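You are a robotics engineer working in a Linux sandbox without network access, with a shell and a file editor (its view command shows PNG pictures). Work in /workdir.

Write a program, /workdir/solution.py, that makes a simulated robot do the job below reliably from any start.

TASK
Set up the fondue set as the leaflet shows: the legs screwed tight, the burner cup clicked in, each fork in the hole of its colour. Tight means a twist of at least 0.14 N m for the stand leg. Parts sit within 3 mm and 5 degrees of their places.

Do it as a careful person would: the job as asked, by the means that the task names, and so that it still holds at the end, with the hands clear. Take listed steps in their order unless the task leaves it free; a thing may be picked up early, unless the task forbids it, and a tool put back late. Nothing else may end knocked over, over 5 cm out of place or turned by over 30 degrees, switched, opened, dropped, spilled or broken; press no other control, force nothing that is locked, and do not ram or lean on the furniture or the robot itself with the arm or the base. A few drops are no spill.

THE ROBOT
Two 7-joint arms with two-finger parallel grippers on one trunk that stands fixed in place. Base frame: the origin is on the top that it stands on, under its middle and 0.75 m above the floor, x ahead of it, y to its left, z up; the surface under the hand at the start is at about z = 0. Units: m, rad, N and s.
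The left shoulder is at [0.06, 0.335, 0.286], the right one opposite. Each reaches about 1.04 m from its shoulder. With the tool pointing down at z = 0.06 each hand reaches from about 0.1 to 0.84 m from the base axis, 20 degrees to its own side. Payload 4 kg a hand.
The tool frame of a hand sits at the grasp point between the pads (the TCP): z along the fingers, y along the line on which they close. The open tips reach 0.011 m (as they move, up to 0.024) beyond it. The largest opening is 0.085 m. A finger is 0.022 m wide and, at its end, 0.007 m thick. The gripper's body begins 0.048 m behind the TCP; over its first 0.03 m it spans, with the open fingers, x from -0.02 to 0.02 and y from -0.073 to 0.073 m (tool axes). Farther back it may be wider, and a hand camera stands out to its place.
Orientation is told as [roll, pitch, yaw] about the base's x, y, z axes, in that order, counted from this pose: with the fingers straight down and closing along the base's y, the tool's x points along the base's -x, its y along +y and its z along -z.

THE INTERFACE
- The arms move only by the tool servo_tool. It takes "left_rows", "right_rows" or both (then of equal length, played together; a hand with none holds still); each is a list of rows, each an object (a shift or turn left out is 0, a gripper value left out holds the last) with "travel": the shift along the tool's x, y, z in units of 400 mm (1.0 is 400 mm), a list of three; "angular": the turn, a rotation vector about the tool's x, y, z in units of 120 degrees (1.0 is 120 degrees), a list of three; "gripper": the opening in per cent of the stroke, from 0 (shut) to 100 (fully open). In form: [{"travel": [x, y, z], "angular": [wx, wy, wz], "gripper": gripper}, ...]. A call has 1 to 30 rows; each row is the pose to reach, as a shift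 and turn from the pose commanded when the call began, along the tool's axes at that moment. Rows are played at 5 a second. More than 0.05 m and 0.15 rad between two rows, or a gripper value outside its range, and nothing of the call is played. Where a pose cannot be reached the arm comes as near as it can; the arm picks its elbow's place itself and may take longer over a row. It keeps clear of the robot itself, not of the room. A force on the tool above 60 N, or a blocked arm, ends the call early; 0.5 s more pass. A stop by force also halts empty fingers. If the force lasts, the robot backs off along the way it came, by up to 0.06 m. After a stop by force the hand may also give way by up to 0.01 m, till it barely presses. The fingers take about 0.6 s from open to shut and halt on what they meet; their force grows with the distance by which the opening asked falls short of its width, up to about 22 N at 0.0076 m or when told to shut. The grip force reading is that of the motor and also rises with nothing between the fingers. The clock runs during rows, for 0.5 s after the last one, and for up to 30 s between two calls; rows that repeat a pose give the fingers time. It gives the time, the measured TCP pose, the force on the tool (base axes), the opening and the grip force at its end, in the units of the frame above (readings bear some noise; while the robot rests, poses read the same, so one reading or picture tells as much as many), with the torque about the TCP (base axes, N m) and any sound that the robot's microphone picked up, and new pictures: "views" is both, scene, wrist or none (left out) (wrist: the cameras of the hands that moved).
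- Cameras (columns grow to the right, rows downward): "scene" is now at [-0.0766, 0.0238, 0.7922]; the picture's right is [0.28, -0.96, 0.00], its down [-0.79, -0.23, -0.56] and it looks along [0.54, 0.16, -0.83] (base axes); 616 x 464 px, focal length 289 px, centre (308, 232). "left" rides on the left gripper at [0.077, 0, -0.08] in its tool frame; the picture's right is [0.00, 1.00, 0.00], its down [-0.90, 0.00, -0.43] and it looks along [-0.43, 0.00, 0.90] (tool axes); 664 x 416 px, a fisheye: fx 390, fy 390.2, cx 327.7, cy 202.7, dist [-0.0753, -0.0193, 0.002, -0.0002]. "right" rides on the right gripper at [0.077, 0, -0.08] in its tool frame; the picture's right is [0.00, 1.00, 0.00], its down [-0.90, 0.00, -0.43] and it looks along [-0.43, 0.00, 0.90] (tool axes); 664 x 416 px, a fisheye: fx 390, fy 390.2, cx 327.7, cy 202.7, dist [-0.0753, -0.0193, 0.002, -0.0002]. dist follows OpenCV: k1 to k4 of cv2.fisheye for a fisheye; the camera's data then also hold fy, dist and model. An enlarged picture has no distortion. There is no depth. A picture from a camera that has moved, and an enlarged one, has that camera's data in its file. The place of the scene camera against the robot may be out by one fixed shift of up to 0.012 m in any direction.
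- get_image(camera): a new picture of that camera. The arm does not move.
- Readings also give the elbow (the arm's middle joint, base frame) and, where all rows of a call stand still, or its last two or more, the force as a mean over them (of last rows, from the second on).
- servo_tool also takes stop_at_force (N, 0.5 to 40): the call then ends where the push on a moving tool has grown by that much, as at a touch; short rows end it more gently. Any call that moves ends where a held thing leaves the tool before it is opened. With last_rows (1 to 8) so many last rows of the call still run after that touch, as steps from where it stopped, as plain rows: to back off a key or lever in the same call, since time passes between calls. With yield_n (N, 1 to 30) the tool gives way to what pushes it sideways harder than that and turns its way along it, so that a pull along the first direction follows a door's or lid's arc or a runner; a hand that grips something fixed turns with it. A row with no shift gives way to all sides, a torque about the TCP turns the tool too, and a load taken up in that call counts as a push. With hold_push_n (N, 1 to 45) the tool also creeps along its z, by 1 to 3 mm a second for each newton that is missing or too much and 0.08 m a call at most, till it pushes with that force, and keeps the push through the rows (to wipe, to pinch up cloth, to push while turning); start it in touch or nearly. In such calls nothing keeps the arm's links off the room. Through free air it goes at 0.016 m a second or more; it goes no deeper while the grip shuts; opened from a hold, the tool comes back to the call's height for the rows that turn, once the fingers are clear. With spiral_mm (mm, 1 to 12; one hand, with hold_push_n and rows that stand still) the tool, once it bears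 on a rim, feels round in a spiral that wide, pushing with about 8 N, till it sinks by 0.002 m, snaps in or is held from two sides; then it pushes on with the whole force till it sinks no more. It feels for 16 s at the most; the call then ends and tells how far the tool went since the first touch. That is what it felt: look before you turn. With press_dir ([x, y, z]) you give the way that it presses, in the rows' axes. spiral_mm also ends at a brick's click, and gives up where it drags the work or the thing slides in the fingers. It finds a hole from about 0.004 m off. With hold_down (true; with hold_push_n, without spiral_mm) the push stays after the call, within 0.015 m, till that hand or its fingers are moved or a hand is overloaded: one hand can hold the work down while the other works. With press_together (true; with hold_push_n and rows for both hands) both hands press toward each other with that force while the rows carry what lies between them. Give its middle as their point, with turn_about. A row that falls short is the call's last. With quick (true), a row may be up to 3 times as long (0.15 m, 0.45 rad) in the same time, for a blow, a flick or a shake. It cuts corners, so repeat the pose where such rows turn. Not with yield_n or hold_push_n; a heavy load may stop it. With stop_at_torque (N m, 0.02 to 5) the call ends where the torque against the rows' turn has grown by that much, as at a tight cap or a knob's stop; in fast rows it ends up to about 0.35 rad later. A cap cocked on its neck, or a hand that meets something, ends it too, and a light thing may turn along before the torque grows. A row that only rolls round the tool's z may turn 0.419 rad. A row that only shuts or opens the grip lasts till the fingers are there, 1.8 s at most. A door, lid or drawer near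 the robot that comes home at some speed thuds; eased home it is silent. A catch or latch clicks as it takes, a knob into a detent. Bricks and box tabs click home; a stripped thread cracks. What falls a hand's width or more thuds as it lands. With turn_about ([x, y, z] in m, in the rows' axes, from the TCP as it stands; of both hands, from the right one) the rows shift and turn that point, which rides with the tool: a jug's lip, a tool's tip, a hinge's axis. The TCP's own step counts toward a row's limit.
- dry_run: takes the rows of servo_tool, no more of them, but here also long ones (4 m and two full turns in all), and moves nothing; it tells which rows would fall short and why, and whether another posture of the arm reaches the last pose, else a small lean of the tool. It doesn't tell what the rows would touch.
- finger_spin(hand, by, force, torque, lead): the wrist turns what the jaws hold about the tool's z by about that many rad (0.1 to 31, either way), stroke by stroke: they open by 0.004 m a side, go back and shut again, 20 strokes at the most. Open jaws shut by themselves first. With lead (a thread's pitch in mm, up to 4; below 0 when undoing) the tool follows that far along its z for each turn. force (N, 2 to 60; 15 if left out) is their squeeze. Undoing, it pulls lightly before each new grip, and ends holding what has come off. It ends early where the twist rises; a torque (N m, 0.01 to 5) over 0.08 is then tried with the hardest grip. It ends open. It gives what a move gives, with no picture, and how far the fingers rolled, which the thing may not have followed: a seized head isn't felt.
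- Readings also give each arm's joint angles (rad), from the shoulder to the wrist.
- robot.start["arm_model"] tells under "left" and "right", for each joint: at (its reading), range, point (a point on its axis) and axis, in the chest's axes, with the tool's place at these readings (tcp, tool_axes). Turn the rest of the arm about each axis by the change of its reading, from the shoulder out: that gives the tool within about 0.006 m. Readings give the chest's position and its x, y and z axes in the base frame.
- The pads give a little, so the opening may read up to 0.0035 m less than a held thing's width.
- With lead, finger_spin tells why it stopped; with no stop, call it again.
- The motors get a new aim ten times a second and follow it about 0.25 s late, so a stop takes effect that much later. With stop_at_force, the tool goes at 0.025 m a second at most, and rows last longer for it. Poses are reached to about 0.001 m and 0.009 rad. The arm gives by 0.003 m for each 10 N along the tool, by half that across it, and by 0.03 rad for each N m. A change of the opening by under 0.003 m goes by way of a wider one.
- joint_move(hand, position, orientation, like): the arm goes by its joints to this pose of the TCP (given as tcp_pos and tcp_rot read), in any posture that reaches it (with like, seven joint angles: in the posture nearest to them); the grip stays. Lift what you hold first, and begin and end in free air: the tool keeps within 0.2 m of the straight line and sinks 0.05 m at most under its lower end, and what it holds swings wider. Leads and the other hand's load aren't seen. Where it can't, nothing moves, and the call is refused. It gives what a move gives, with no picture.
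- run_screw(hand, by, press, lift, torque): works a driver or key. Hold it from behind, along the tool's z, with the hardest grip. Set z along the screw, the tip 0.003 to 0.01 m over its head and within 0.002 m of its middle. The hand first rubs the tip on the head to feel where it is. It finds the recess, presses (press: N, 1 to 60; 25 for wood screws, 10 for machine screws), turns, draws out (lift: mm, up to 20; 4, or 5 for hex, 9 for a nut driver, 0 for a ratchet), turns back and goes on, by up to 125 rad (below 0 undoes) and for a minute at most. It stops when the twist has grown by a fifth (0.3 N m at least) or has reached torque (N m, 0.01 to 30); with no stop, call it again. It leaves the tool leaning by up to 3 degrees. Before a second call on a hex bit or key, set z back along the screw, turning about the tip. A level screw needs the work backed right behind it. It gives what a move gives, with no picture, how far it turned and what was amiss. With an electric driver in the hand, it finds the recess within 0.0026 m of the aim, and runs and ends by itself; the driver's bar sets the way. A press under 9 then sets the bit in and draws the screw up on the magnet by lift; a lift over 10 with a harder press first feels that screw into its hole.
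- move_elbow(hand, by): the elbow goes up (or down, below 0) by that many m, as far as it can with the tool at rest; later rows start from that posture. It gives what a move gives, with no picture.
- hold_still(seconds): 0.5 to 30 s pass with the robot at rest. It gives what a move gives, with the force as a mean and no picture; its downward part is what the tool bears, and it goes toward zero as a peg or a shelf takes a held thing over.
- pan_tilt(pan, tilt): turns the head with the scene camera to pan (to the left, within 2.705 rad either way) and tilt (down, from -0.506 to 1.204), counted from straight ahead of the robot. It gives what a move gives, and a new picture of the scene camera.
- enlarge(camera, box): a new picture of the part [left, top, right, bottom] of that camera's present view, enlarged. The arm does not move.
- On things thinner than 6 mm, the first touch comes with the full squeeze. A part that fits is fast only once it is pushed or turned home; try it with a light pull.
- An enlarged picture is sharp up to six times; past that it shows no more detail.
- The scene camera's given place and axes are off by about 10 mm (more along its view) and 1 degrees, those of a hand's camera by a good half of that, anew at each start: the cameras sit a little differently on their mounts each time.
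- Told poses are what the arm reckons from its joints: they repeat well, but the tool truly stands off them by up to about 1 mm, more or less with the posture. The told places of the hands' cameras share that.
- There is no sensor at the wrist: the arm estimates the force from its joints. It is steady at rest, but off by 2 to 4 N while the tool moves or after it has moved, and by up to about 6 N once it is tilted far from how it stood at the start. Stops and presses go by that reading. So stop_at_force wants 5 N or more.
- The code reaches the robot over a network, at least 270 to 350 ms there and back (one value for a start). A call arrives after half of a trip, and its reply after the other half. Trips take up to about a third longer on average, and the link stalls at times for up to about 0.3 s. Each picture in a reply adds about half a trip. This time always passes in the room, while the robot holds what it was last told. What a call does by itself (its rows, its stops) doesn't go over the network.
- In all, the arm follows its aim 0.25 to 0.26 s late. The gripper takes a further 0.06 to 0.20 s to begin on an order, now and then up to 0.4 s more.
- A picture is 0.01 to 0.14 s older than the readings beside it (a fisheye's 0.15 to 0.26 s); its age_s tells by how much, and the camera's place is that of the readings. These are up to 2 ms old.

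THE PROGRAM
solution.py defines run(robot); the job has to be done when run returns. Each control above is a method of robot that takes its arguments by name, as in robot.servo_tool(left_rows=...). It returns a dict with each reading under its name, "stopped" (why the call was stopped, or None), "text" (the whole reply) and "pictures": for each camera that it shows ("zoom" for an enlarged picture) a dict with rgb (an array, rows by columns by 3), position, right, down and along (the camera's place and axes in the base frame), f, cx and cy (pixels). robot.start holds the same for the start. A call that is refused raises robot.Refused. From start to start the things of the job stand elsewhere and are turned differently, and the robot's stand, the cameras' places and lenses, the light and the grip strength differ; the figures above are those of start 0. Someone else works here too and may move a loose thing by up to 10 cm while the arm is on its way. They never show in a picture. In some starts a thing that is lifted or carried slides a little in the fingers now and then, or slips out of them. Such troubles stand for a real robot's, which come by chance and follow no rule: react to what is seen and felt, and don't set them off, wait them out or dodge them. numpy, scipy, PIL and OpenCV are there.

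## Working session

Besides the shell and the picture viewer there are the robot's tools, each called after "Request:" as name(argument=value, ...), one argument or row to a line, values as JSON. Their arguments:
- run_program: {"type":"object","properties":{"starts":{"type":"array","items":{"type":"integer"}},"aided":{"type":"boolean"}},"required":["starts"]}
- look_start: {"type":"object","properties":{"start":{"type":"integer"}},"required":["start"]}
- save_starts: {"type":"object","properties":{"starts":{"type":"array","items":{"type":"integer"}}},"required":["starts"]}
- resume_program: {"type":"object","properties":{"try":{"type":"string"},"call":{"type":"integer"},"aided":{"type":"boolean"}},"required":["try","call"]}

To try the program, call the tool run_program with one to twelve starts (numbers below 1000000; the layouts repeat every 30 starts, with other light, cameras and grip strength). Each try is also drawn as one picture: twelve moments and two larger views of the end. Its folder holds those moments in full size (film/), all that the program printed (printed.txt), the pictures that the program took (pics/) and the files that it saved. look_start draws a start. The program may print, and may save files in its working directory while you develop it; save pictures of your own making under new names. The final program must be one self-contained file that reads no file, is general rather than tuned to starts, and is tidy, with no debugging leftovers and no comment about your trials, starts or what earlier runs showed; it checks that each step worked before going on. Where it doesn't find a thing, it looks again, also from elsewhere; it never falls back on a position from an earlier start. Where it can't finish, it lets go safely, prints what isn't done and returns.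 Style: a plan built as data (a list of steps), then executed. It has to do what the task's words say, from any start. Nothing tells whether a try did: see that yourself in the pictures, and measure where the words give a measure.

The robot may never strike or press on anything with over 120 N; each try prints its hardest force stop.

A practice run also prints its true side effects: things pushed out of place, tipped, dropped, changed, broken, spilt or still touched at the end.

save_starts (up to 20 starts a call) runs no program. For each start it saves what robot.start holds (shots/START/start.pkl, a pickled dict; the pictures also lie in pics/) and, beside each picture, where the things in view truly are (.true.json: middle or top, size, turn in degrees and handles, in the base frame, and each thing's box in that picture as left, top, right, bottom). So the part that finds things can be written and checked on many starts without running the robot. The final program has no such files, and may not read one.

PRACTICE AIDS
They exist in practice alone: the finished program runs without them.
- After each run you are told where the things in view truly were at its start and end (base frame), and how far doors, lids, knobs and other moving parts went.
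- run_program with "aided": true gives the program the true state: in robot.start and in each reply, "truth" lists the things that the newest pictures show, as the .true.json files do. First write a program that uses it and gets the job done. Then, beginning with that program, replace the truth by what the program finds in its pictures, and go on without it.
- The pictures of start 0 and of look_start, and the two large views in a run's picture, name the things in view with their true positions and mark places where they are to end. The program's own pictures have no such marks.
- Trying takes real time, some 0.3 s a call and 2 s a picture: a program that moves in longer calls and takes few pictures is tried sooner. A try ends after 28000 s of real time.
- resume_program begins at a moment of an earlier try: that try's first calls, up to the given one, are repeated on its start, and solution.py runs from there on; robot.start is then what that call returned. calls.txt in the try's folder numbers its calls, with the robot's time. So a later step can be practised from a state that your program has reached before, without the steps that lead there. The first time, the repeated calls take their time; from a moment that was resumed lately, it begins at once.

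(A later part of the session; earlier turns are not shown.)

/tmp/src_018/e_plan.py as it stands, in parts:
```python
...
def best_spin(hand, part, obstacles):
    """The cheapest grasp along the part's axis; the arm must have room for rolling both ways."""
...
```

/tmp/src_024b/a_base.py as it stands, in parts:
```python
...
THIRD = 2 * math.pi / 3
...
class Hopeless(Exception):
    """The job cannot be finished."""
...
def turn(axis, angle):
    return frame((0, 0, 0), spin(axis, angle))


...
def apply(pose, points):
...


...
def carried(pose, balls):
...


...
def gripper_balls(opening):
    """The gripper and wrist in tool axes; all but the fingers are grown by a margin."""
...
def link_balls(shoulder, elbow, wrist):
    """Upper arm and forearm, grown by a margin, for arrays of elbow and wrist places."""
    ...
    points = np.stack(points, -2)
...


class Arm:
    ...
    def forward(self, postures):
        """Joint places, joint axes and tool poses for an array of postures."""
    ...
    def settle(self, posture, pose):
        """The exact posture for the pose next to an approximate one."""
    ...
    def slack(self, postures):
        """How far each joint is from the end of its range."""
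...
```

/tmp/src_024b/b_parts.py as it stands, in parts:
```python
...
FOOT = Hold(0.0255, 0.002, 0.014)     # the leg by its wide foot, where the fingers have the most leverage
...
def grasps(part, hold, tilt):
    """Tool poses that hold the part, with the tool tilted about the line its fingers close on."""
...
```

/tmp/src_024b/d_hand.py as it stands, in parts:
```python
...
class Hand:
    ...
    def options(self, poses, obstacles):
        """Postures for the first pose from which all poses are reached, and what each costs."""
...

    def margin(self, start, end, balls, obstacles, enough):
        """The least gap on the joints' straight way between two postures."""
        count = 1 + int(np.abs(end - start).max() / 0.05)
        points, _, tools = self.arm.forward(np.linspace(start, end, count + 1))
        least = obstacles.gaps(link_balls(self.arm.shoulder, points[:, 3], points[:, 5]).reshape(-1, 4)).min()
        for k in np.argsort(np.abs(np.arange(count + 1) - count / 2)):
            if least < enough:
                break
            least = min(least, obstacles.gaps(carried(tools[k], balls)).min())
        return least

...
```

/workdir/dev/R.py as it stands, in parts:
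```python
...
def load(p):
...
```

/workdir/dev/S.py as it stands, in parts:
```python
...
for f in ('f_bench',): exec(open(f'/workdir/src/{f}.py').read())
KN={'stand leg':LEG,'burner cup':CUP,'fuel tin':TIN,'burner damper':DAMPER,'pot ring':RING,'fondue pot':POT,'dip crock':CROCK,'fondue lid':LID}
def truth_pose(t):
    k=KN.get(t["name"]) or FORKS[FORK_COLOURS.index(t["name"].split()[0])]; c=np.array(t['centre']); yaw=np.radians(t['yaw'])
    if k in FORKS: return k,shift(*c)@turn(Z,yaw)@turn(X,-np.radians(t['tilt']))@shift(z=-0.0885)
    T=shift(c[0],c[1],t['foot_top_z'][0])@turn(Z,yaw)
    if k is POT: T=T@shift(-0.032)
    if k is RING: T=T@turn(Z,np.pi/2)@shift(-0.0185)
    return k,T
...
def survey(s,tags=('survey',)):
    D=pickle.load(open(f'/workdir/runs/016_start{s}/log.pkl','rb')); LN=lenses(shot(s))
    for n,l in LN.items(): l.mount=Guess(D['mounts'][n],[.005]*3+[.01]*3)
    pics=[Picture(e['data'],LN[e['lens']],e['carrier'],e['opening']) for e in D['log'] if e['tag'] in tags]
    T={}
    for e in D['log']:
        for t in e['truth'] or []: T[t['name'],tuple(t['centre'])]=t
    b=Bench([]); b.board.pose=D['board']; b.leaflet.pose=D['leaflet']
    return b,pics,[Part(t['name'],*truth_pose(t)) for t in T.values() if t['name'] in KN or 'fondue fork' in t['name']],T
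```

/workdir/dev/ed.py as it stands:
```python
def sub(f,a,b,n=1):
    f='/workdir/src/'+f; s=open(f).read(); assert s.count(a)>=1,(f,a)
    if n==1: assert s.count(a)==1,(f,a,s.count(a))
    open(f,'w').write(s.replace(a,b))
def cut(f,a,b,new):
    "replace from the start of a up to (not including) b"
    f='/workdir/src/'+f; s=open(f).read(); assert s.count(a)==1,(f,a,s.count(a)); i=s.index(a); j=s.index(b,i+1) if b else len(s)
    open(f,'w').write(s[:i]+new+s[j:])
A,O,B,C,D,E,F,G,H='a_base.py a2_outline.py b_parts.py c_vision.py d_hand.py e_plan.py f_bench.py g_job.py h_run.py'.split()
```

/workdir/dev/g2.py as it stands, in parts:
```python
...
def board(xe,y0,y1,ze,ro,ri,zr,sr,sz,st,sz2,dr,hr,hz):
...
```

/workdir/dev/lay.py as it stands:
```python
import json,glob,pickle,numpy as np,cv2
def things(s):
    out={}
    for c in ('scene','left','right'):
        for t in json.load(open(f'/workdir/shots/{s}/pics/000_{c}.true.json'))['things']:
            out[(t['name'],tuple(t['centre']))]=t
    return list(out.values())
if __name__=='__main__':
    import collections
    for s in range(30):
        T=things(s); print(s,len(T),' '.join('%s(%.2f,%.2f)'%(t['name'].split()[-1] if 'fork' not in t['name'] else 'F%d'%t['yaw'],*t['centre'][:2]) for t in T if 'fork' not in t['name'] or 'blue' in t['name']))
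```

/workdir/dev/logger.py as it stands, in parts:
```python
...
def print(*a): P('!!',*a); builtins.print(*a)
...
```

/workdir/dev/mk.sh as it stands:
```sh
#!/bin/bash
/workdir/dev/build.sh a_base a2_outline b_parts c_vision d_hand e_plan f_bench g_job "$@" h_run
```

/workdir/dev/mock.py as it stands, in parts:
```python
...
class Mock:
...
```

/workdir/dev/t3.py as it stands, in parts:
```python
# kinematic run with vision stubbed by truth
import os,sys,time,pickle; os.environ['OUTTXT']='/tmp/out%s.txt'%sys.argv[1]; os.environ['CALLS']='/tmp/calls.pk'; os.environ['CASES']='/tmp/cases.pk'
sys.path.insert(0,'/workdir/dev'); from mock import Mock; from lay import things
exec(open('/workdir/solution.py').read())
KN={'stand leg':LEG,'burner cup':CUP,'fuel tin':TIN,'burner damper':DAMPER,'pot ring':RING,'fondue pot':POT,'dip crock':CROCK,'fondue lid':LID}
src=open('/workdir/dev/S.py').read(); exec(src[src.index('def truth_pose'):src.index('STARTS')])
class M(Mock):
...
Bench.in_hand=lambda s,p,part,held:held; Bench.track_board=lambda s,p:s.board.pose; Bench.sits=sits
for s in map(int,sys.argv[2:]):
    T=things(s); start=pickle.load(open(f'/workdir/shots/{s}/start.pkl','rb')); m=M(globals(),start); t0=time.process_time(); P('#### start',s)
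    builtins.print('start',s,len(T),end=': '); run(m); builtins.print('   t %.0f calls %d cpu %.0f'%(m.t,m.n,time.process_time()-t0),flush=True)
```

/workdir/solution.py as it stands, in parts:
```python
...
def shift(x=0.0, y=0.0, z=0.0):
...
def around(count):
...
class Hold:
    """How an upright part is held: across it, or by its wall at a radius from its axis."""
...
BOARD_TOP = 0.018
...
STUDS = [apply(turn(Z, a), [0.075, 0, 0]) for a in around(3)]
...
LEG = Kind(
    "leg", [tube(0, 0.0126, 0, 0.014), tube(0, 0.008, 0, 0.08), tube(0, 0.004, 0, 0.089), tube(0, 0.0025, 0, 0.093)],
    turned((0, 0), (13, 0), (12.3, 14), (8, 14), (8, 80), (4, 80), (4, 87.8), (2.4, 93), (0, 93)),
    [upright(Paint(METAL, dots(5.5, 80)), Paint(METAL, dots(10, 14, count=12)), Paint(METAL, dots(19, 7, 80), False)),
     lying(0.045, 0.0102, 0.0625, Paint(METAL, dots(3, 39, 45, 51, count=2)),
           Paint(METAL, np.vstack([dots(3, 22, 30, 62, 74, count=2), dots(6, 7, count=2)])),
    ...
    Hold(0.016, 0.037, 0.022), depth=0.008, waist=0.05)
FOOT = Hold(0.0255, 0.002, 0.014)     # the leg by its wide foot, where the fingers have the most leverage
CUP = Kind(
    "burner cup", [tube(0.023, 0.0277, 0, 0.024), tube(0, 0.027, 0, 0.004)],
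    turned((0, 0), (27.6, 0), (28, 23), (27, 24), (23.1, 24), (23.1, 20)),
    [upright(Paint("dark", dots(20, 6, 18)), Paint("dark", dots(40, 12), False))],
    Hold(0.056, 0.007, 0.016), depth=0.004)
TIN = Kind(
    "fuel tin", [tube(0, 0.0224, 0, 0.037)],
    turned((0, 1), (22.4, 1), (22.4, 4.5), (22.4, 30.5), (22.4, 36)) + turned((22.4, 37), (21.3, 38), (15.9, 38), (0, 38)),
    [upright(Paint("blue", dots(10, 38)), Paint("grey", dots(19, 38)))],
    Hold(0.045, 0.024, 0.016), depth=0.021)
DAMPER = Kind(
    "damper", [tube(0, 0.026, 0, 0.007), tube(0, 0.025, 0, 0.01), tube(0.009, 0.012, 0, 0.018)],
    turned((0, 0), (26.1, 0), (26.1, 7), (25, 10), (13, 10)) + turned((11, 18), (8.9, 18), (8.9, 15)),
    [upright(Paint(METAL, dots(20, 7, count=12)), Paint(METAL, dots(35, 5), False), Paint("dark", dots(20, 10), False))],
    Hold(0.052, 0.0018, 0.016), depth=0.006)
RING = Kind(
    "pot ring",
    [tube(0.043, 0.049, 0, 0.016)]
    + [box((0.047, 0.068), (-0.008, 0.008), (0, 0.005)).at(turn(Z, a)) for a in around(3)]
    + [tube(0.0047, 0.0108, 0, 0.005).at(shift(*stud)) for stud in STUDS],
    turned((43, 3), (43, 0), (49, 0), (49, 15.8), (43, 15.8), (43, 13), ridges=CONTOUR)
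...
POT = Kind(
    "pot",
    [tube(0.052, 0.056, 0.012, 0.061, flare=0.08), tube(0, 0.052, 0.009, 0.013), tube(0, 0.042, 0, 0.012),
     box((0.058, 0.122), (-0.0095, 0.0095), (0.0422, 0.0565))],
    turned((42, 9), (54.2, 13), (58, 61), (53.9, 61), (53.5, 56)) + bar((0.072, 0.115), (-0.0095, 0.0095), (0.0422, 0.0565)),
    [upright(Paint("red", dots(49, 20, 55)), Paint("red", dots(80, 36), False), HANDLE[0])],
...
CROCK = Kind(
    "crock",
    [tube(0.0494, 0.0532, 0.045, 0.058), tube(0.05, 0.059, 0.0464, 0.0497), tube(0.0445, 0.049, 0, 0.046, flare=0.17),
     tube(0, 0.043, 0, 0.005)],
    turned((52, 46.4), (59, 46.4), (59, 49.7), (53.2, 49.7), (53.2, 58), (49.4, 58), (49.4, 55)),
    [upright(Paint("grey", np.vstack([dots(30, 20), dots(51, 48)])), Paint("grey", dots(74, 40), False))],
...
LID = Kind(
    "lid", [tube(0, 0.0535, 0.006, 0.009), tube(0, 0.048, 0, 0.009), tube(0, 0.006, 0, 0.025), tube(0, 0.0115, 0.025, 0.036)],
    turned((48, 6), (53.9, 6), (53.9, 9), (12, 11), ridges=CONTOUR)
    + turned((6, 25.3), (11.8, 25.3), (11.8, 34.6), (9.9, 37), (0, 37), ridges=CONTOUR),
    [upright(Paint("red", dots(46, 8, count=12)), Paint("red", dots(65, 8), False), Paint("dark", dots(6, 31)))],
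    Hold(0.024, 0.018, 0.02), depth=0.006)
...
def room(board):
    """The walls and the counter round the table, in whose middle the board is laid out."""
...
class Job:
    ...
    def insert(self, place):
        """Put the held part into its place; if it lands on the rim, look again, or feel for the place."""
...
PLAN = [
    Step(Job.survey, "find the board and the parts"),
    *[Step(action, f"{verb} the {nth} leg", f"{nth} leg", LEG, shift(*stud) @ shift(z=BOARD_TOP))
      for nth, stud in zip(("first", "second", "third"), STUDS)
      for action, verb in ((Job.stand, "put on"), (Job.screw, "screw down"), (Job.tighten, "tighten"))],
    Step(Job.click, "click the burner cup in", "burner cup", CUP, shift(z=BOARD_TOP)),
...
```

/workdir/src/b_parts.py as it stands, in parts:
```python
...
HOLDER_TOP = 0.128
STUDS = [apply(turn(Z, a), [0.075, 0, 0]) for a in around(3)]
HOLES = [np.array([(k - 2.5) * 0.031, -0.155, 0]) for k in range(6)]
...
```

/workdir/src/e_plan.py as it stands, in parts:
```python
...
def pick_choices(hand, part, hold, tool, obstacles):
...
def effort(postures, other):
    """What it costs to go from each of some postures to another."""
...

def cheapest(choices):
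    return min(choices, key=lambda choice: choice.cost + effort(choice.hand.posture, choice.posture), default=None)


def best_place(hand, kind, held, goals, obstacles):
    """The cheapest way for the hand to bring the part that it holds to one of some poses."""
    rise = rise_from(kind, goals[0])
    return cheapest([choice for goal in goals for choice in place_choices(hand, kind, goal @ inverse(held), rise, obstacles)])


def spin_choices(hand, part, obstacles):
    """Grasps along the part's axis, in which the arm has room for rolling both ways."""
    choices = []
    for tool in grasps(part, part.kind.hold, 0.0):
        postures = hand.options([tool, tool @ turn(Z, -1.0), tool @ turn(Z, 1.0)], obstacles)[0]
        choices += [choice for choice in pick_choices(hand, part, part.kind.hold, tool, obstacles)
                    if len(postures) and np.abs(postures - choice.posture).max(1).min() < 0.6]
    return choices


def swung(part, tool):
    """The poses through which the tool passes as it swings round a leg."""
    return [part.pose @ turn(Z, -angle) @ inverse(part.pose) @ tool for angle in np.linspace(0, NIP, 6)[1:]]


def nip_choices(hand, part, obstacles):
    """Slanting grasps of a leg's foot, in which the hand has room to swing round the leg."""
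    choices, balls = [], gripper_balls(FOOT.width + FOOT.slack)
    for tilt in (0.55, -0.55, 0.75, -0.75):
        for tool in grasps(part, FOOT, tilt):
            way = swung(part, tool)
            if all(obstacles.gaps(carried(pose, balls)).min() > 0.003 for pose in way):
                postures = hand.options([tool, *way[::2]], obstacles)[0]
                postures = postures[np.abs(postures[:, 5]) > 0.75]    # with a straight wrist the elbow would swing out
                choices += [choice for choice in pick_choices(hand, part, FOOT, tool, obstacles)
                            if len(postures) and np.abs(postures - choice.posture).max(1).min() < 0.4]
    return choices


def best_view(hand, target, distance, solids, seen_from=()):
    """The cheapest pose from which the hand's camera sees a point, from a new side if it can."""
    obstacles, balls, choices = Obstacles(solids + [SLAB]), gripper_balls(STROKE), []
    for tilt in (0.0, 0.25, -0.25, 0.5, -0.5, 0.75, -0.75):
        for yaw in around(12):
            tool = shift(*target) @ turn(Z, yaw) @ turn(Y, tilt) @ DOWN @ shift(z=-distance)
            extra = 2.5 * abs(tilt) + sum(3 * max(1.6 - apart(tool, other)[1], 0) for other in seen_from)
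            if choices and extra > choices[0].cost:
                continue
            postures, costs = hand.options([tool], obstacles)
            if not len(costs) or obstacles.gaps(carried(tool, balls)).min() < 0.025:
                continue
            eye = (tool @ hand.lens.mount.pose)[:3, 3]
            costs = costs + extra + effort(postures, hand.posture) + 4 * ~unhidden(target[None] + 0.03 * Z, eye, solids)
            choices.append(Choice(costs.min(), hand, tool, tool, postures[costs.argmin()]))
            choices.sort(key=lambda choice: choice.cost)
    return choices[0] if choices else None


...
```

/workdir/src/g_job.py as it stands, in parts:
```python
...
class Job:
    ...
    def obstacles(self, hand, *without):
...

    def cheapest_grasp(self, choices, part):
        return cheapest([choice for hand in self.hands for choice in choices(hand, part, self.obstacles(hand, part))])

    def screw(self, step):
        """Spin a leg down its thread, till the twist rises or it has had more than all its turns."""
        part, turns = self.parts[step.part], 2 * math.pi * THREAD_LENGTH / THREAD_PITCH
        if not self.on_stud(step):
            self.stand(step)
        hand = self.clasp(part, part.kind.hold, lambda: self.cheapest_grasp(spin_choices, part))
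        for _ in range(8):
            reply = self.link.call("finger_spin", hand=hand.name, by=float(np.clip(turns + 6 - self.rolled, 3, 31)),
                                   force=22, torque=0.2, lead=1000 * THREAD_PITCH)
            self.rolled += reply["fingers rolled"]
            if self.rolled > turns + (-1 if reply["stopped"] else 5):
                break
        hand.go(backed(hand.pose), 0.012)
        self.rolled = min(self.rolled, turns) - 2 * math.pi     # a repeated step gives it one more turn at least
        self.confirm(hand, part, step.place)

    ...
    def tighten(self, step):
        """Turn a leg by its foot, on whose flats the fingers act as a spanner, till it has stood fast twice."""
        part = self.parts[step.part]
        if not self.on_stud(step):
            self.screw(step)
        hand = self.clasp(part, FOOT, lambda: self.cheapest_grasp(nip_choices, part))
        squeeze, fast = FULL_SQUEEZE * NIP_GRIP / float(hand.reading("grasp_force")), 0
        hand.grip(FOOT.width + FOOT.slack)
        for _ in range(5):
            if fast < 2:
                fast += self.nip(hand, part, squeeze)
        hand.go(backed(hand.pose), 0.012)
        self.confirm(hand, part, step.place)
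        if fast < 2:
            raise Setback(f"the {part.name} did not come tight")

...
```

```bash
cd /workdir/dev; python3 - <<'E'
from ed import *
cut(E,'def cheapest(choices)','def best_place','''def cheapest(choices, usable=bool):
    ranked = sorted(filter(None, choices), key=lambda choice: choice.cost + effort(choice.hand.posture, choice.posture))
    return next(filter(usable, ranked), None)


''')
cut(E,'def spin_choices','def swung','''def best_spin(hand, part, obstacles):
    """The cheapest grasp along the part's axis in which the arm has room for rolling both ways."""
    def usable(choice):
        postures = hand.options([choice.tool @ turn(Z, roll) for roll in (0, -1, 1)], obstacles)[0]
        return len(postures) and np.abs(postures - choice.posture).max(1).min() < 0.6

    hold = part.kind.hold
    return cheapest([choice for tool in grasps(part, hold, 0.0)
                     for choice in pick_choices(hand, part, hold, tool, obstacles)], usable)


''')
cut(E,'def nip_choices','def best_view','''def best_nip(hand, part, obstacles):
    """The cheapest slanting grasp of a leg's foot in which the hand has room to swing round the leg."""
    def usable(choice):
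        way = swung(part, choice.tool)
        gaps = [obstacles.gaps(carried(pose, gripper_balls(FOOT.width + FOOT.slack))).min() for pose in way]
        return min(gaps) > 0.006 and hand.can_follow(choice.posture, [choice.waiting, choice.tool, *way], obstacles)

    return cheapest([choice for tilt in (0.55, -0.55, 0.75, -0.75) for tool in grasps(part, FOOT, tilt)
                     for choice in pick_choices(hand, part, FOOT, tool, obstacles)], usable)


''')
sub(D,'''    def margin(self, start''','''    def can_follow(self, posture, poses, obstacles):
        """Whether the arm goes through some poses well within its range, clear of things and with its wrist bent."""
        for pose in poses:
            posture = self.arm.settle(posture, pose)
            points = self.arm.forward(posture[None])[0]
            gap = obstacles.gaps(link_balls(self.arm.shoulder, points[:, 3], points[:, 5]).reshape(-1, 4)).min()
            if self.arm.slack(posture).min() < 0.15 or gap < 0.02 or abs(posture[5]) < 0.5:
                return False
        return True

    def margin(self, start''')
cut(G,'    def cheapest_grasp','    def screw','''    def cheapest_grasp(self, best, part):
        return cheapest([best(hand, part, self.obstacles(hand, part)) for hand in self.hands])

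''')
sub(G,'spin_choices','best_spin'); sub(G,'nip_choices','best_nip')
E
./mk.sh logger; export OMP_NUM_THREADS=1 OPENBLAS_NUM_THREADS=1; (timeout 575 python3 t3.py a $(seq 0 14) > /tmp/a.log 2>&1 &  timeout 575 python3 t3.py b $(seq 15 29) > /tmp/b.log 2>&1; wait); cat /tmp/a.log /tmp/b.log | paste - - | cut -c1-150; grep -A1 "== tighten" /tmp/outa.txt /tmp/outb.txt | grep cheapest | awk '{print $6,$8,$10}' | sort | uniq -c | tr '\n' ';'
```

```text
start 0 16: Setback (tighten the first leg): no way was found to take hold of the first leg.	Setback (tighten the first leg): no way was found to take
Setback (tighten the first leg): no way was found to take hold of the first leg.	Setback (tighten the first leg): no way was found to take hold of the
Setback (tighten the first leg): no way was found to take hold of the first leg.	Setback (tighten the first leg): no way was found to take hold of the
Stopped: it failed too often. Not done: tighten the first leg; put on the second leg; screw down the second leg; tighten the second leg; put on the th
start 1 16: Setback (tighten the first leg): no way was found to take hold of the first leg.	Setback (tighten the first leg): no way was found to take
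Setback (tighten the first leg): no way was found to take hold of the first leg.	Setback (tighten the first leg): no way was found to take hold of the
Setback (tighten the first leg): no way was found to take hold of the first leg.	Setback (tighten the first leg): no way was found to take hold of the
Stopped: it failed too often. Not done: tighten the first leg; put on the second leg; screw down the second leg; tighten the second leg; put on the th
start 2 16: Setback (tighten the first leg): no way was found to take hold of the first leg.	Setback (tighten the first leg): no way was found to take
Setback (tighten the first leg): no way was found to take hold of the first leg.	Setback (tighten the first leg): no way was found to take hold of the
Setback (tighten the first leg): no way was found to take hold of the first leg.	Setback (tighten the first leg): no way was found to take hold of the
Stopped: it failed too often. Not done: tighten the first leg; put on the second leg; screw down the second leg; tighten the second leg; put on the th
start 3 16: Setback (tighten the first leg): no way was found to take hold of the first leg.	Setback (tighten the first leg): no way was found to take
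Setback (tighten the first leg): no way was found to take hold of the first leg.	Setback (tighten the first leg): no way was found to take hold of the
Setback (tighten the first leg): no way was found to take hold of the first leg.	Setback (tighten the first leg): no way was found to take hold of the
Stopped: it failed too often. Not done: tighten the first leg; put on the second leg; screw down the second leg; tighten the second leg; put on the th
start 4 16: Setback (tighten the first leg): no way was found to take hold of the first leg.	Setback (tighten the first leg): no way was found to take
Setback (tighten the first leg): no way was found to take hold of the first leg.	Setback (tighten the first leg): no way was found to take hold of the
Setback (tighten the first leg): no way was found to take hold of the first leg.	Setback (tighten the first leg): no way was found to take hold of the
Stopped: it failed too often. Not done: tighten the first leg; put on the second leg; screw down the second leg; tighten the second leg; put on the th
start 5 16: Setback (tighten the first leg): no way was found to take hold of the first leg.	Setback (tighten the first leg): no way was found to take
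Setback (tighten the first leg): no way was found to take hold of the first leg.	Setback (tighten the first leg): no way was found to take hold of the
Setback (tighten the first leg): no way was found to take hold of the first leg.	Setback (tighten the first leg): no way was found to take hold of the
Stopped: it failed too often. Not done: tighten the first leg; put on the second leg; screw down the second leg; tighten the second leg; put on the th
start 6 16: Setback (tighten the first leg): no way was found to take hold of the first leg.	Setback (tighten the first leg): no way was found to take
Setback (tighten the first leg): no way was found to take hold of the first leg.	Setback (tighten the first leg): no way was found to take hold of the
Setback (tighten the first leg): no way was found to take hold of the first leg.	Setback (tighten the first leg): no way was found to take hold of the
Stopped: it failed too often. Not done: tighten the first leg; put on the second leg; screw down the second leg; tighten the second leg; put on the th
start 7 16: Setback (tighten the first leg): no way was found to take hold of the first leg.	Setback (tighten the first leg): no way was found to take
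Setback (tighten the first leg): no way was found to take hold of the first leg.	Setback (tighten the first leg): no way was found to take hold of the
Setback (tighten the first leg): no way was found to take hold of the first leg.	Setback (tighten the first leg): no way was found to take hold of the
Stopped: it failed too often. Not done: tighten the first leg; put on the second leg; screw down the second leg; tighten the second leg; put on the th
start 8 16: Setback (tighten the first leg): no way was found to take hold of the first leg.	Setback (tighten the first leg): no way was found to take
Setback (tighten the first leg): no way was found to take hold of the first leg.	Setback (tighten the first leg): no way was found to take hold of the
Setback (tighten the first leg): no way was found to take hold of the first leg.	Setback (tighten the first leg): no way was found to take hold of the
Stopped: it failed too often. Not done: tighten the first leg; put on the second leg; screw down the second leg; tighten the second leg; put on the th
start 9 16: Setback (tighten the first leg): no way was found to take hold of the first leg.	Setback (tighten the first leg): no way was found to take
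Setback (tighten the first leg): no way was found to take hold of the first leg.	Setback (tighten the first leg): no way was found to take hold of the
Setback (tighten the first leg): no way was found to take hold of the first leg.	Setback (tighten the first leg): no way was found to take hold of the
Stopped: it failed too often. Not done: tighten the first leg; put on the second leg; screw down the second leg; tighten the second leg; put on the th
start 10 16: Setback (tighten the first leg): no way was found to take hold of the first leg.	Setback (tighten the first leg): no way was found to tak
Setback (tighten the first leg): no way was found to take hold of the first leg.	Setback (tighten the first leg): no way was found to take hold of the
Setback (tighten the first leg): no way was found to take hold of the first leg.	Setback (tighten the first leg): no way was found to take hold of the
Stopped: it failed too often. Not done: tighten the first leg; put on the second leg; screw down the second leg; tighten the second leg; put on the th
start 11 16: Setback (tighten the first leg): no way was found to take hold of the first leg.	Setback (tighten the first leg): no way was found to tak
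Setback (tighten the first leg): no way was found to take hold of the first leg.	Setback (tighten the first leg): no way was found to take hold of the
Setback (tighten the first leg): no way was found to take hold of the first leg.	Setback (tighten the first leg): no way was found to take hold of the
Stopped: it failed too often. Not done: tighten the first leg; put on the second leg; screw down the second leg; tighten the second leg; put on the th
start 12 16: Setback (tighten the first leg): no way was found to take hold of the first leg.	Setback (tighten the first leg): no way was found to tak
Setback (tighten the first leg): no way was found to take hold of the first leg.	Setback (tighten the first leg): no way was found to take hold of the
Setback (tighten the first leg): no way was found to take hold of the first leg.	Setback (tighten the first leg): no way was found to take hold of the
Stopped: it failed too often. Not done: tighten the first leg; put on the second leg; screw down the second leg; tighten the second leg; put on the th
start 13 16: Setback (tighten the first leg): no way was found to take hold of the first leg.	Setback (tighten the first leg): no way was found to tak
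Setback (tighten the first leg): no way was found to take hold of the first leg.	Setback (tighten the first leg): no way was found to take hold of the
Setback (tighten the first leg): no way was found to take hold of the first leg.	Setback (tighten the first leg): no way was found to take hold of the
Stopped: it failed too often. Not done: tighten the first leg; put on the second leg; screw down the second leg; tighten the second leg; put on the th
start 14 16: Setback (tighten the first leg): no way was found to take hold of the first leg.	Setback (tighten the first leg): no way was found to tak
Setback (tighten the first leg): no way was found to take hold of the first leg.	Setback (tighten the first leg): no way was found to take hold of the
Setback (tighten the first leg): no way was found to take hold of the first leg.	Setback (tighten the first leg): no way was found to take hold of the
Stopped: it failed too often. Not done: tighten the first leg; put on the second leg; screw down the second leg; tighten the second leg; put on the th
start 15 16: Setback (tighten the first leg): no way was found to take hold of the first leg.	Setback (tighten the first leg): no way was found to tak
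Setback (tighten the first leg): no way was found to take hold of the first leg.	Setback (tighten the first leg): no way was found to take hold of the
Setback (tighten the first leg): no way was found to take hold of the first leg.	Setback (tighten the first leg): no way was found to take hold of the
Stopped: it failed too often. Not done: tighten the first leg; put on the second leg; screw down the second leg; tighten the second leg; put on the th
start 16 16: Setback (tighten the first leg): no way was found to take hold of the first leg.	Setback (tighten the first leg): no way was found to tak
Setback (tighten the first leg): no way was found to take hold of the first leg.	Setback (tighten the first leg): no way was found to take hold of the
Setback (tighten the first leg): no way was found to take hold of the first leg.	Setback (tighten the first leg): no way was found to take hold of the
Stopped: it failed too often. Not done: tighten the first leg; put on the second leg; screw down the second leg; tighten the second leg; put on the th
start 17 16: Setback (tighten the first leg): no way was found to take hold of the first leg.	Setback (tighten the first leg): no way was found to tak
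Setback (tighten the first leg): no way was found to take hold of the first leg.	Setback (tighten the first leg): no way was found to take hold of the
Setback (tighten the first leg): no way was found to take hold of the first leg.	Setback (tighten the first leg): no way was found to take hold of the
Stopped: it failed too often. Not done: tighten the first leg; put on the second leg; screw down the second leg; tighten the second leg; put on the th
start 18 16: Setback (tighten the first leg): no way was found to take hold of the first leg.	Setback (tighten the first leg): no way was found to tak
Setback (tighten the first leg): no way was found to take hold of the first leg.	Setback (tighten the first leg): no way was found to take hold of the
Setback (tighten the first leg): no way was found to take hold of the first leg.	Setback (tighten the first leg): no way was found to take hold of the
Stopped: it failed too often. Not done: tighten the first leg; put on the second leg; screw down the second leg; tighten the second leg; put on the th
start 19 16: Setback (tighten the first leg): no way was found to take hold of the first leg.	Setback (tighten the first leg): no way was found to tak
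Setback (tighten the first leg): no way was found to take hold of the first leg.	Setback (tighten the first leg): no way was found to take hold of the
Setback (tighten the first leg): no way was found to take hold of the first leg.	Setback (tighten the first leg): no way was found to take hold of the
Stopped: it failed too often. Not done: tighten the first leg; put on the second leg; screw down the second leg; tighten the second leg; put on the th
start 20 16: Setback (tighten the first leg): no way was found to take hold of the first leg.	Setback (tighten the first leg): no way was found to tak
Setback (tighten the first leg): no way was found to take hold of the first leg.	Setback (tighten the first leg): no way was found to take hold of the
Setback (tighten the first leg): no way was found to take hold of the first leg.	Setback (tighten the first leg): no way was found to take hold of the
Stopped: it failed too often. Not done: tighten the first leg; put on the second leg; screw down the second leg; tighten the second leg; put on the th
start 21 16: Setback (tighten the first leg): no way was found to take hold of the first leg.	Setback (tighten the first leg): no way was found to tak
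Setback (tighten the first leg): no way was found to take hold of the first leg.	Setback (tighten the first leg): no way was found to take hold of the
Setback (tighten the first leg): no way was found to take hold of the first leg.	Setback (tighten the first leg): no way was found to take hold of the
Stopped: it failed too often. Not done: tighten the first leg; put on the second leg; screw down the second leg; tighten the second leg; put on the th
start 22 16: Setback (tighten the first leg): no way was found to take hold of the first leg.	Setback (tighten the first leg): no way was found to tak
Setback (tighten the first leg): no way was found to take hold of the first leg.	Setback (tighten the first leg): no way was found to take hold of the
Setback (tighten the first leg): no way was found to take hold of the first leg.	Setback (tighten the first leg): no way was found to take hold of the
Stopped: it failed too often. Not done: tighten the first leg; put on the second leg; screw down the second leg; tighten the second leg; put on the th
start 23 16: Setback (tighten the first leg): no way was found to take hold of the first leg.	Setback (tighten the first leg): no way was found to tak
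Setback (tighten the first leg): no way was found to take hold of the first leg.	Setback (tighten the first leg): no way was found to take hold of the
Setback (tighten the first leg): no way was found to take hold of the first leg.	Setback (tighten the first leg): no way was found to take hold of the
Stopped: it failed too often. Not done: tighten the first leg; put on the second leg; screw down the second leg; tighten the second leg; put on the th
start 24 16: Setback (tighten the first leg): no way was found to take hold of the first leg.	Setback (tighten the first leg): no way was found to tak
Setback (tighten the first leg): no way was found to take hold of the first leg.	Setback (tighten the first leg): no way was found to take hold of the
Setback (tighten the first leg): no way was found to take hold of the first leg.	Setback (tighten the first leg): no way was found to take hold of the
Stopped: it failed too often. Not done: tighten the first leg; put on the second leg; screw down the second leg; tighten the second leg; put on the th
start 25 16: Setback (tighten the first leg): no way was found to take hold of the first leg.	Setback (tighten the first leg): no way was found to tak
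Setback (tighten the first leg): no way was found to take hold of the first leg.	Setback (tighten the first leg): no way was found to take hold of the
Setback (tighten the first leg): no way was found to take hold of the first leg.	Setback (tighten the first leg): no way was found to take hold of the
Stopped: it failed too often. Not done: tighten the first leg; put on the second leg; screw down the second leg; tighten the second leg; put on the th
start 26 16: Setback (tighten the first leg): no way was found to take hold of the first leg.	Setback (tighten the first leg): no way was found to tak
Setback (tighten the first leg): no way was found to take hold of the first leg.	Setback (tighten the first leg): no way was found to take hold of the
Setback (tighten the first leg): no way was found to take hold of the first leg.	Setback (tighten the first leg): no way was found to take hold of the
Stopped: it failed too often. Not done: tighten the first leg; put on the second leg; screw down the second leg; tighten the second leg; put on the th
start 27 16: Setback (tighten the first leg): no way was found to take hold of the first leg.	Setback (tighten the first leg): no way was found to tak
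Setback (tighten the first leg): no way was found to take hold of the first leg.	Setback (tighten the first leg): no way was found to take hold of the
Setback (tighten the first leg): no way was found to take hold of the first leg.	Setback (tighten the first leg): no way was found to take hold of the
Stopped: it failed too often. Not done: tighten the first leg; put on the second leg; screw down the second leg; tighten the second leg; put on the th
start 28 16: Setback (tighten the first leg): no way was found to take hold of the first leg.	Setback (tighten the first leg): no way was found to tak
Setback (tighten the first leg): no way was found to take hold of the first leg.	Setback (tighten the first leg): no way was found to take hold of the
Setback (tighten the first leg): no way was found to take hold of the first leg.	Setback (tighten the first leg): no way was found to take hold of the
Stopped: it failed too often. Not done: tighten the first leg; put on the second leg; screw down the second leg; tighten the second leg; put on the th
start 29 16: Setback (tighten the first leg): no way was found to take hold of the first leg.	Setback (tighten the first leg): no way was found to tak
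Setback (tighten the first leg): no way was found to take hold of the first leg.	Setback (tighten the first leg): no way was found to take hold of the
Setback (tighten the first leg): no way was found to take hold of the first leg.	Setback (tighten the first leg): no way was found to take hold of the
Stopped: it failed too often. Not done: tighten the first leg; put on the second leg; screw down the second leg; tighten the second leg; put on the th
      1 1.0  ;      8 1.2  ;      2 1.3  ;     11 1.4  ;      6 1.5  ;      2 1.6  ;
```

```bash
cd /workdir/dev; sed -i 's/return min(gaps) > 0.006 and/return min(gaps) > 0.003 and/' ../src/e_plan.py; ./mk.sh logger; export OMP_NUM_THREADS=1 OPENBLAS_NUM_THREADS=1; (timeout 575 python3 t3.py a $(seq 0 14) > /tmp/a.log 2>&1 &  timeout 575 python3 t3.py b $(seq 15 29) > /tmp/b.log 2>&1; wait); cat /tmp/a.log /tmp/b.log | grep -c "set up"; cat /tmp/a.log /tmp/b.log | grep -i "setback\|stopped" | head -8 | cut -c1-150; grep -h -A1 "== tighten" /tmp/outa.txt /tmp/outb.txt | grep cheapest | awk '{print $3,$5,$7}' | sort | uniq -c | tr -s ' ' | tr '\n' ';'
```

```text
29
start 29 16: Setback (tighten the third leg): no way was found to take hold of the third leg.
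Setback (tighten the third leg): no way was found to take hold of the third leg.
Setback (tighten the third leg): no way was found to take hold of the third leg.
Setback (tighten the third leg): no way was found to take hold of the third leg.
Setback (tighten the third leg): no way was found to take hold of the third leg.
Setback (tighten the third leg): no way was found to take hold of the third leg.
Stopped: it failed too often. Not done: tighten the third leg; click the burner cup in; put the fuel tin into the cup; put the damper on the tin; put 
 1 NONE 0.5 ; 22 left 1.3 0.55; 1 left 1.5 0.55; 4 left 1.7 0.55; 2 right 1.2 0.55; 1 right 1.2 0.75; 47 right 1.3 0.55; 2 right 1.4 0.55; 7 right 1.5 0.55; 1 right 1.6 0.55; 2 right 1.8 0.55;
```

```bash
cd /workdir/dev; export OMP_NUM_THREADS=1 OPENBLAS_NUM_THREADS=1; sed 's/^for s in map(int,sys.argv\[2:\]):/exec(open("t3_nip.py").read())\nfor s in map(int,sys.argv[2:]):/' t3.py > t3n.py; cat > t3_nip.py <<'E'
_cg=Job.cheapest_grasp
def cg(self,best,part):
    if best is best_nip:
        out=[]
        for hand in self.hands:
            obstacles=self.obstacles(hand,part)
            for tilt in (0.45,0.55,-0.55,0.65,0.75,-0.75,0.9):
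                n=[0,0,0,0]
                for tool in grasps(part,FOOT,tilt):
                    ch=pick_choices(hand,part,FOOT,tool,obstacles)
                    if not ch: continue
                    n[0]+=1; way=swung(part,tool)
                    g=min(obstacles.gaps(carried(pose,gripper_balls(FOOT.width+FOOT.slack))).min() for pose in way)
                    n[1]+=g>0.001; n[2]+=g>0.003
                    if g>0.001: n[3]+=any(hand.can_follow(c.posture,[c.waiting,tool,*way],obstacles) for c in ch)
                out.append(f'{hand.name[0]}{tilt}:'+'/'.join(map(str,n)))
        builtins.print(part.name[:3],*out)
    r=_cg(self,best,part)
    if best is best_nip and (r is None or part.name[:3]=='thi'): raise Hopeless('x')
    return r
Job.cheapest_grasp=cg
E
python3 t3n.py a 29 0 11 | grep -v Stopped | cut -c1-250; python3 - <<'E'
from lay import things
print([ (s,[round(c,2) for c in t['centre'][:2]]) for s in range(30) for t in things(s) if t['name']=='fondue base'])
E
grep -n "def grasps" -A32 ../src/b_parts.py
```

```text
start 29 16: fir l0.45:18/15/15/10 l0.55:12/9/9/4 l-0.55:8/4/4/1 l0.65:8/4/4/1 l0.75:5/2/2/0 l-0.75:2/1/1/0 l0.9:4/1/1/0 r0.45:14/14/14/8 r0.55:9/9/9/8 r-0.55:6/6/6/5 r0.65:7/6/6/4 r0.75:3/3/3/2 r-0.75:3/3/2/2 r0.9:3/3/3/0
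sec l0.45:14/14/14/10 l0.55:14/11/11/6 l-0.55:9/5/5/1 l0.65:12/9/9/4 l0.75:10/9/9/4 l-0.75:2/1/1/0 l0.9:1/1/1/0 r0.45:11/11/11/6 r0.55:9/6/6/3 r-0.55:8/5/5/2 r0.65:8/5/5/1 r0.75:8/5/4/2 r-0.75:4/1/0/0 r0.9:2/1/1/0
thi l0.45:5/2/2/2 l0.55:4/0/0/0 l-0.55:1/0/0/0 l0.65:1/0/0/0 l0.75:1/0/0/0 l-0.75:1/0/0/0 l0.9:0/0/0/0 r0.45:8/6/6/5 r0.55:3/1/1/0 r-0.55:2/1/1/0 r0.65:0/0/0/0 r0.75:0/0/0/0 r-0.75:0/0/0/0 r0.9:1/0/0/0
   t 810 calls 149 cpu 14
start 0 16: fir l0.45:22/18/18/15 l0.55:15/12/12/9 l-0.55:11/7/7/6 l0.65:9/6/6/3 l0.75:7/4/4/0 l-0.75:4/2/2/0 l0.9:5/2/2/0 r0.45:14/14/14/11 r0.55:10/10/10/7 r-0.55:7/7/7/5 r0.65:8/7/7/6 r0.75:5/5/5/4 r-0.75:5/4/3/4 r0.9:3/3/3/3
sec l0.45:18/18/18/13 l0.55:16/13/13/9 l-0.55:12/7/7/3 l0.65:14/11/11/7 l0.75:12/11/11/5 l-0.75:3/3/3/0 l0.9:2/2/2/0 r0.45:15/15/15/11 r0.55:11/11/11/7 r-0.55:10/9/9/6 r0.65:9/9/9/4 r0.75:9/6/6/4 r-0.75:5/2/2/1 r0.9:1/0/0/0
thi l0.45:9/6/6/4 l0.55:5/0/0/0 l-0.55:1/0/0/0 l0.65:1/0/0/0 l0.75:1/0/0/0 l-0.75:1/0/0/0 l0.9:0/0/0/0 r0.45:11/8/8/7 r0.55:5/2/2/2 r-0.55:4/1/1/1 r0.65:4/1/1/1 r0.75:2/1/1/1 r-0.75:2/1/1/1 r0.9:1/1/1/1
   t 772 calls 140 cpu 16
start 11 16: fir l0.45:18/18/18/16 l0.55:14/11/11/10 l-0.55:9/4/4/4 l0.65:12/10/9/6 l0.75:9/6/6/3 l-0.75:4/3/2/3 l0.9:3/3/3/1 r0.45:18/18/18/13 r0.55:12/12/12/11 r-0.55:7/4/4/4 r0.65:10/9/9/7 r0.75:6/6/6/5 r-0.75:5/2/1/2 r0.9:4/1/1/0
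sec l0.45:21/21/21/17 l0.55:19/16/16/11 l-0.55:15/9/9/5 l0.65:16/13/13/9 l0.75:9/6/6/4 l-0.75:5/3/3/1 l0.9:3/3/3/0 r0.45:24/24/24/19 r0.55:18/15/15/14 r-0.55:16/12/11/11 r0.65:12/11/11/9 r0.75:5/4/4/2 r-0.75:2/1/1/1 r0.9:1/0/0/0
thi l0.45:11/8/8/8 l0.55:9/2/2/1 l-0.55:5/1/1/1 l0.65:3/1/1/1 l0.75:1/0/0/0 l-0.75:1/0/0/0 l0.9:0/0/0/0 r0.45:11/8/8/8 r0.55:9/2/2/2 r-0.55:5/1/1/1 r0.65:5/1/1/1 r0.75:3/0/0/0 r-0.75:3/0/0/0 r0.9:1/0/0/0
   t 783 calls 141 cpu 16
[]
225:def grasps(part, hold, tilt):
226-    """Tool poses that hold the part, with the tool tilted about the line its fingers close on."""
227-    pose = part.pose
228-    tool = DOWN @ shift(z=0.008 - fingertip(hold.width))
229-    if lean(pose) > 1:
230-        along = unit(pose[:3, 2] * [1, 1, 0])
231-        spot = frame(apply(pose, [0, 0, part.kind.waist]), np.array([along, np.cross(Z, along), Z]).T)
232-        spot[2, 3] = max(spot[2, 3], 0.0015 + 0.008 * math.cos(tilt) + 0.009 * abs(math.sin(tilt)))
233-        return [spot @ turn(X, roll) @ turn(Y, tilt) @ turn(Z, side) @ tool
234-                for roll in (0, 0.15, -0.15, 0.27, -0.27, 0.37, -0.37) for side in (0, math.pi)]
235-    height = hold.low + 0.008 * math.cos(tilt) + 0.009 * abs(math.sin(tilt))
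236-    spot = shift(0, hold.radius, height) @ turn(X, -hold.slope) @ turn(Y, tilt) @ tool
237-    return [pose @ turn(Z, bearing) @ spot for bearing in hold.bearings]
```

```bash
cd /workdir/dev; python3 - <<'E'
from ed import *
sub(E,'(0.55, -0.55, 0.75, -0.75) for tool in grasps(part, FOOT','(0.52, -0.52, 0.7, -0.7) for tool in grasps(part, FOOT')
sub(B,'FOOT = Hold(0.0255, 0.002, 0.014)     # the leg by its wide foot, where the fingers have the most leverage','FOOT = Hold(0.0255, 0.002, 0.014, bearings=tuple(around(48)))     # the leg by its foot, which has eight flats')
E
./mk.sh logger; cat > t_nipall.py <<'E'
import os,sys,time,pickle; os.environ['OUTTXT']='/tmp/outc.txt'; os.environ['CALLS']='/tmp/calls.pk'; os.environ['CASES']='/tmp/cases.pk'
sys.path.insert(0,'/workdir/dev'); from mock import Mock; from lay import things
exec(open('/workdir/solution.py').read())
KN={'stand leg':LEG,'burner cup':CUP,'fuel tin':TIN,'burner damper':DAMPER,'pot ring':RING,'fondue pot':POT,'dip crock':CROCK,'fondue lid':LID}
src=open('/workdir/dev/S.py').read(); exec(src[src.index('def truth_pose'):src.index('STARTS')])
for s in map(int,sys.argv[1:]):
    T=things(s); start=pickle.load(open(f'/workdir/shots/{s}/start.pkl','rb')); job=Job(Mock(globals(),start),PLAN); b=job.bench
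    t=[t for t in T if t['name']=='fondue base'][0]; b.board.pose=shift(t['centre'][0],t['centre'][1]+.0425); b.room=room(b.board.pose); b.leaflet.pose=b.board.pose@shift(.13,-.03)
    L=[truth_pose(t) for t in T if t['name'] in KN or 'fondue fork' in t['name']]
    for p in b.parts: p.pose=[x for x in L if x[0] is p.kind][0][1]
    legs=[p for p in b.parts if p.kind is LEG]; out=[]
    for p,stud in zip(legs,STUDS): p.pose=b.board.pose@shift(*stud)@shift(z=BOARD_TOP)
    for part in legs:
      n=[]
      for hand in job.hands:
        obstacles=job.obstacles(hand,part); k=0
        for tilt in (0.52,-0.52,0.7,-0.7):
            for tool in grasps(part,FOOT,tilt):
                ch=pick_choices(hand,part,FOOT,tool,obstacles)
                if not ch: continue
                way=swung(part,tool)
                if min(obstacles.gaps(carried(pose,gripper_balls(FOOT.width+FOOT.slack))).min() for pose in way)>.003: k+=any(hand.can_follow(c.posture,[c.waiting,tool,*way],obstacles) for c in ch)
        n.append(k)
      out.append('%d+%d'%tuple(n))
    builtins.print(s,'y%.2f'%b.board.pose[1,3],*out,end='; ',flush=True)
E
export OMP_NUM_THREADS=1 OPENBLAS_NUM_THREADS=1; (timeout 570 python3 t_nipall.py $(seq 0 14) > /tmp/a.log 2>&1 &  timeout 570 python3 t_nipall.py $(seq 15 29) > /tmp/b.log 2>&1; wait); tail -c 1500 /tmp/a.log /tmp/b.log
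```

```text
==> /tmp/a.log <==
Traceback (most recent call last):
  File "/workdir/dev/t_nipall.py", line 8, in <module>
    t=[t for t in T if t['name']=='fondue base'][0]; b.board.pose=shift(t['centre'][0],t['centre'][1]+.0425); b.room=room(b.board.pose); b.leaflet.pose=b.board.pose@shift(.13,-.03)
      ~~~~~~~~~~~~~~~~~~~~~~~~~~~~~~~~~~~~~~~~~~^^^
IndexError: list index out of range

==> /tmp/b.log <==
Traceback (most recent call last):
  File "/workdir/dev/t_nipall.py", line 8, in <module>
    t=[t for t in T if t['name']=='fondue base'][0]; b.board.pose=shift(t['centre'][0],t['centre'][1]+.0425); b.room=room(b.board.pose); b.leaflet.pose=b.board.pose@shift(.13,-.03)
      ~~~~~~~~~~~~~~~~~~~~~~~~~~~~~~~~~~~~~~~~~~^^^
IndexError: list index out of range
```

```bash
cd /workdir/dev; cat lay.py | head -20; python3 -c "
from lay import things
print([t['name'] for t in things(3)])"; grep -n "^def fb" -A2 t3.py | cut -c1-120
```

```text
import json,glob,pickle,numpy as np,cv2
def things(s):
    out={}
    for c in ('scene','left','right'):
        for t in json.load(open(f'/workdir/shots/{s}/pics/000_{c}.true.json'))['things']:
            out[(t['name'],tuple(t['centre']))]=t
    return list(out.values())
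if __name__=='__main__':
    import collections
    for s in range(30):
        T=things(s); print(s,len(T),' '.join('%s(%.2f,%.2f)'%(t['name'].split()[-1] if 'fork' not in t['name'] else 'F%d'%t['yaw'],*t['centre'][:2]) for t in T if 'fork' not in t['name'] or 'blue' in t['name']))
['red fondue fork', 'yellow fondue fork', 'green fondue fork', 'blue fondue fork', 'white fondue fork', 'purple fondue fork', 'fuel tin', 'burner damper', 'pot ring', 'fondue pot', 'dip crock', 'fondue lid', 'stand leg', 'stand leg', 'stand leg', 'burner cup']
23:def fb(self,pic):
24-    t=[t for t in T if t['name']=='fondue base'][0]; self.board.pose=shift(t['centre'][0],t['centre'][1]+.0425); self
25-def search(self,pic,parts):
```

```bash
cd /workdir/dev; sed -i "s/^    t=\[t for t in T if t\['name'\]=='fondue base'\].*/    job.find_board()/" t_nipall.py; export OMP_NUM_THREADS=1 OPENBLAS_NUM_THREADS=1; (timeout 570 python3 t_nipall.py $(seq 0 14) > /tmp/a.log 2>&1 &  timeout 570 python3 t_nipall.py $(seq 15 29) > /tmp/b.log 2>&1; wait); tail -c 1500 /tmp/a.log /tmp/b.log
```

```text
==> /tmp/a.log <==
0 y0.13 18+6 19+29 0+13; 1 y0.16 16+5 32+12 0+11; 2 y-0.05 16+22 45+44 5+5; 3 y-0.17 17+22 58+41 6+0; 4 y-0.06 16+23 62+62 5+5; 5 y-0.01 15+22 38+45 7+7; 6 y-0.06 16+22 58+44 9+7; 7 y-0.07 20+26 63+45 7+5; 8 y0.13 19+6 29+17 0+11; 9 y0.04 14+15 31+45 7+9; 10 y-0.16 16+22 64+47 6+0; 11 y0.01 11+14 29+41 7+9; 12 y-0.05 12+18 47+47 9+6; 13 y0.05 11+11 22+41 6+9; 14 y-0.08 17+23 78+67 7+3; 
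==> /tmp/b.log <==
15 y0.05 13+11 24+41 7+9; 16 y0.10 10+9 14+19 0+9; 17 y-0.06 20+26 66+66 7+5; 18 y0.10 18+7 35+29 0+11; 19 y0.10 10+13 14+16 0+9; 20 y-0.03 10+22 48+53 5+5; 21 y-0.06 20+26 78+62 11+7; 22 y0.13 19+5 19+26 0+13; 23 y0.03 13+16 35+47 7+9; 24 y0.13 20+5 38+29 0+13; 25 y-0.03 10+16 40+43 7+7; 26 y0.09 12+13 15+18 0+9; 27 y0.05 19+11 42+50 6+11; 28 y0.04 17+15 39+50 6+11; 29 y0.19 13+5 17+4 0+4; 
```

```bash
cd /workdir/dev; python3 - <<'E'
s=open('t_nipall.py').read()
s=s.replace("    for p,stud in zip(legs,STUDS): p.pose=b.board.pose@shift(*stud)@shift(z=BOARD_TOP)\n    for part in legs:\n","    for part,stud in zip(legs,[STUDS[2],STUDS[0],STUDS[1]]):\n      part.pose=b.board.pose@shift(*stud)@shift(z=BOARD_TOP)\n")
open('t_nipall.py','w').write(s)
E
export OMP_NUM_THREADS=1 OPENBLAS_NUM_THREADS=1; (timeout 570 python3 t_nipall.py 29 3 10 16 1 > /tmp/a.log 2>&1 &  timeout 570 python3 t_nipall.py 19 26 2 14 20 > /tmp/b.log 2>&1; wait); tail -c 1500 /tmp/a.log /tmp/b.log
```

```text
==> /tmp/a.log <==
29 y0.19 14+8 13+20 17+4; 3 y-0.17 42+43 36+39 58+41; 10 y-0.16 43+44 36+41 64+47; 16 y0.10 20+38 10+31 14+19; 1 y0.16 22+25 16+25 32+12; 
==> /tmp/b.log <==
19 y0.10 16+36 10+38 14+16; 26 y0.09 20+40 12+42 15+18; 2 y-0.05 42+56 40+48 45+44; 14 y-0.08 47+56 42+52 78+67; 20 y-0.03 34+56 32+53 48+53; 
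```

```bash
cd /workdir/dev; python3 - <<'E'
from ed import *
sub(B,'STUDS = [apply(turn(Z, a), [0.075, 0, 0]) for a in around(3)]','STUDS = [apply(turn(Z, a - THIRD), [0.075, 0, 0]) for a in around(3)]     # first the one with least room round it')
E
./mk.sh logger; export OMP_NUM_THREADS=1 OPENBLAS_NUM_THREADS=1; (timeout 575 python3 t3.py a $(seq 0 14) > /tmp/a.log 2>&1 &  timeout 575 python3 t3.py b $(seq 15 29) > /tmp/b.log 2>&1; wait); cat /tmp/a.log /tmp/b.log | grep -c "set up"; cat /tmp/a.log /tmp/b.log | grep -i "setback\|stopped" | head -8 | cut -c1-150; grep -h -A1 "== tighten" /tmp/outa.txt /tmp/outb.txt | grep cheapest | awk '{print $3,$5,$7}' | sort | uniq -c | tr -s ' ' | tr '\n' ';'
```

```text
30
 5 left 1.2 0.70; 21 left 1.3 0.52; 1 left 1.5 0.52; 1 right 1.2 0.52; 60 right 1.3 0.52; 2 right 1.5 0.52;
```

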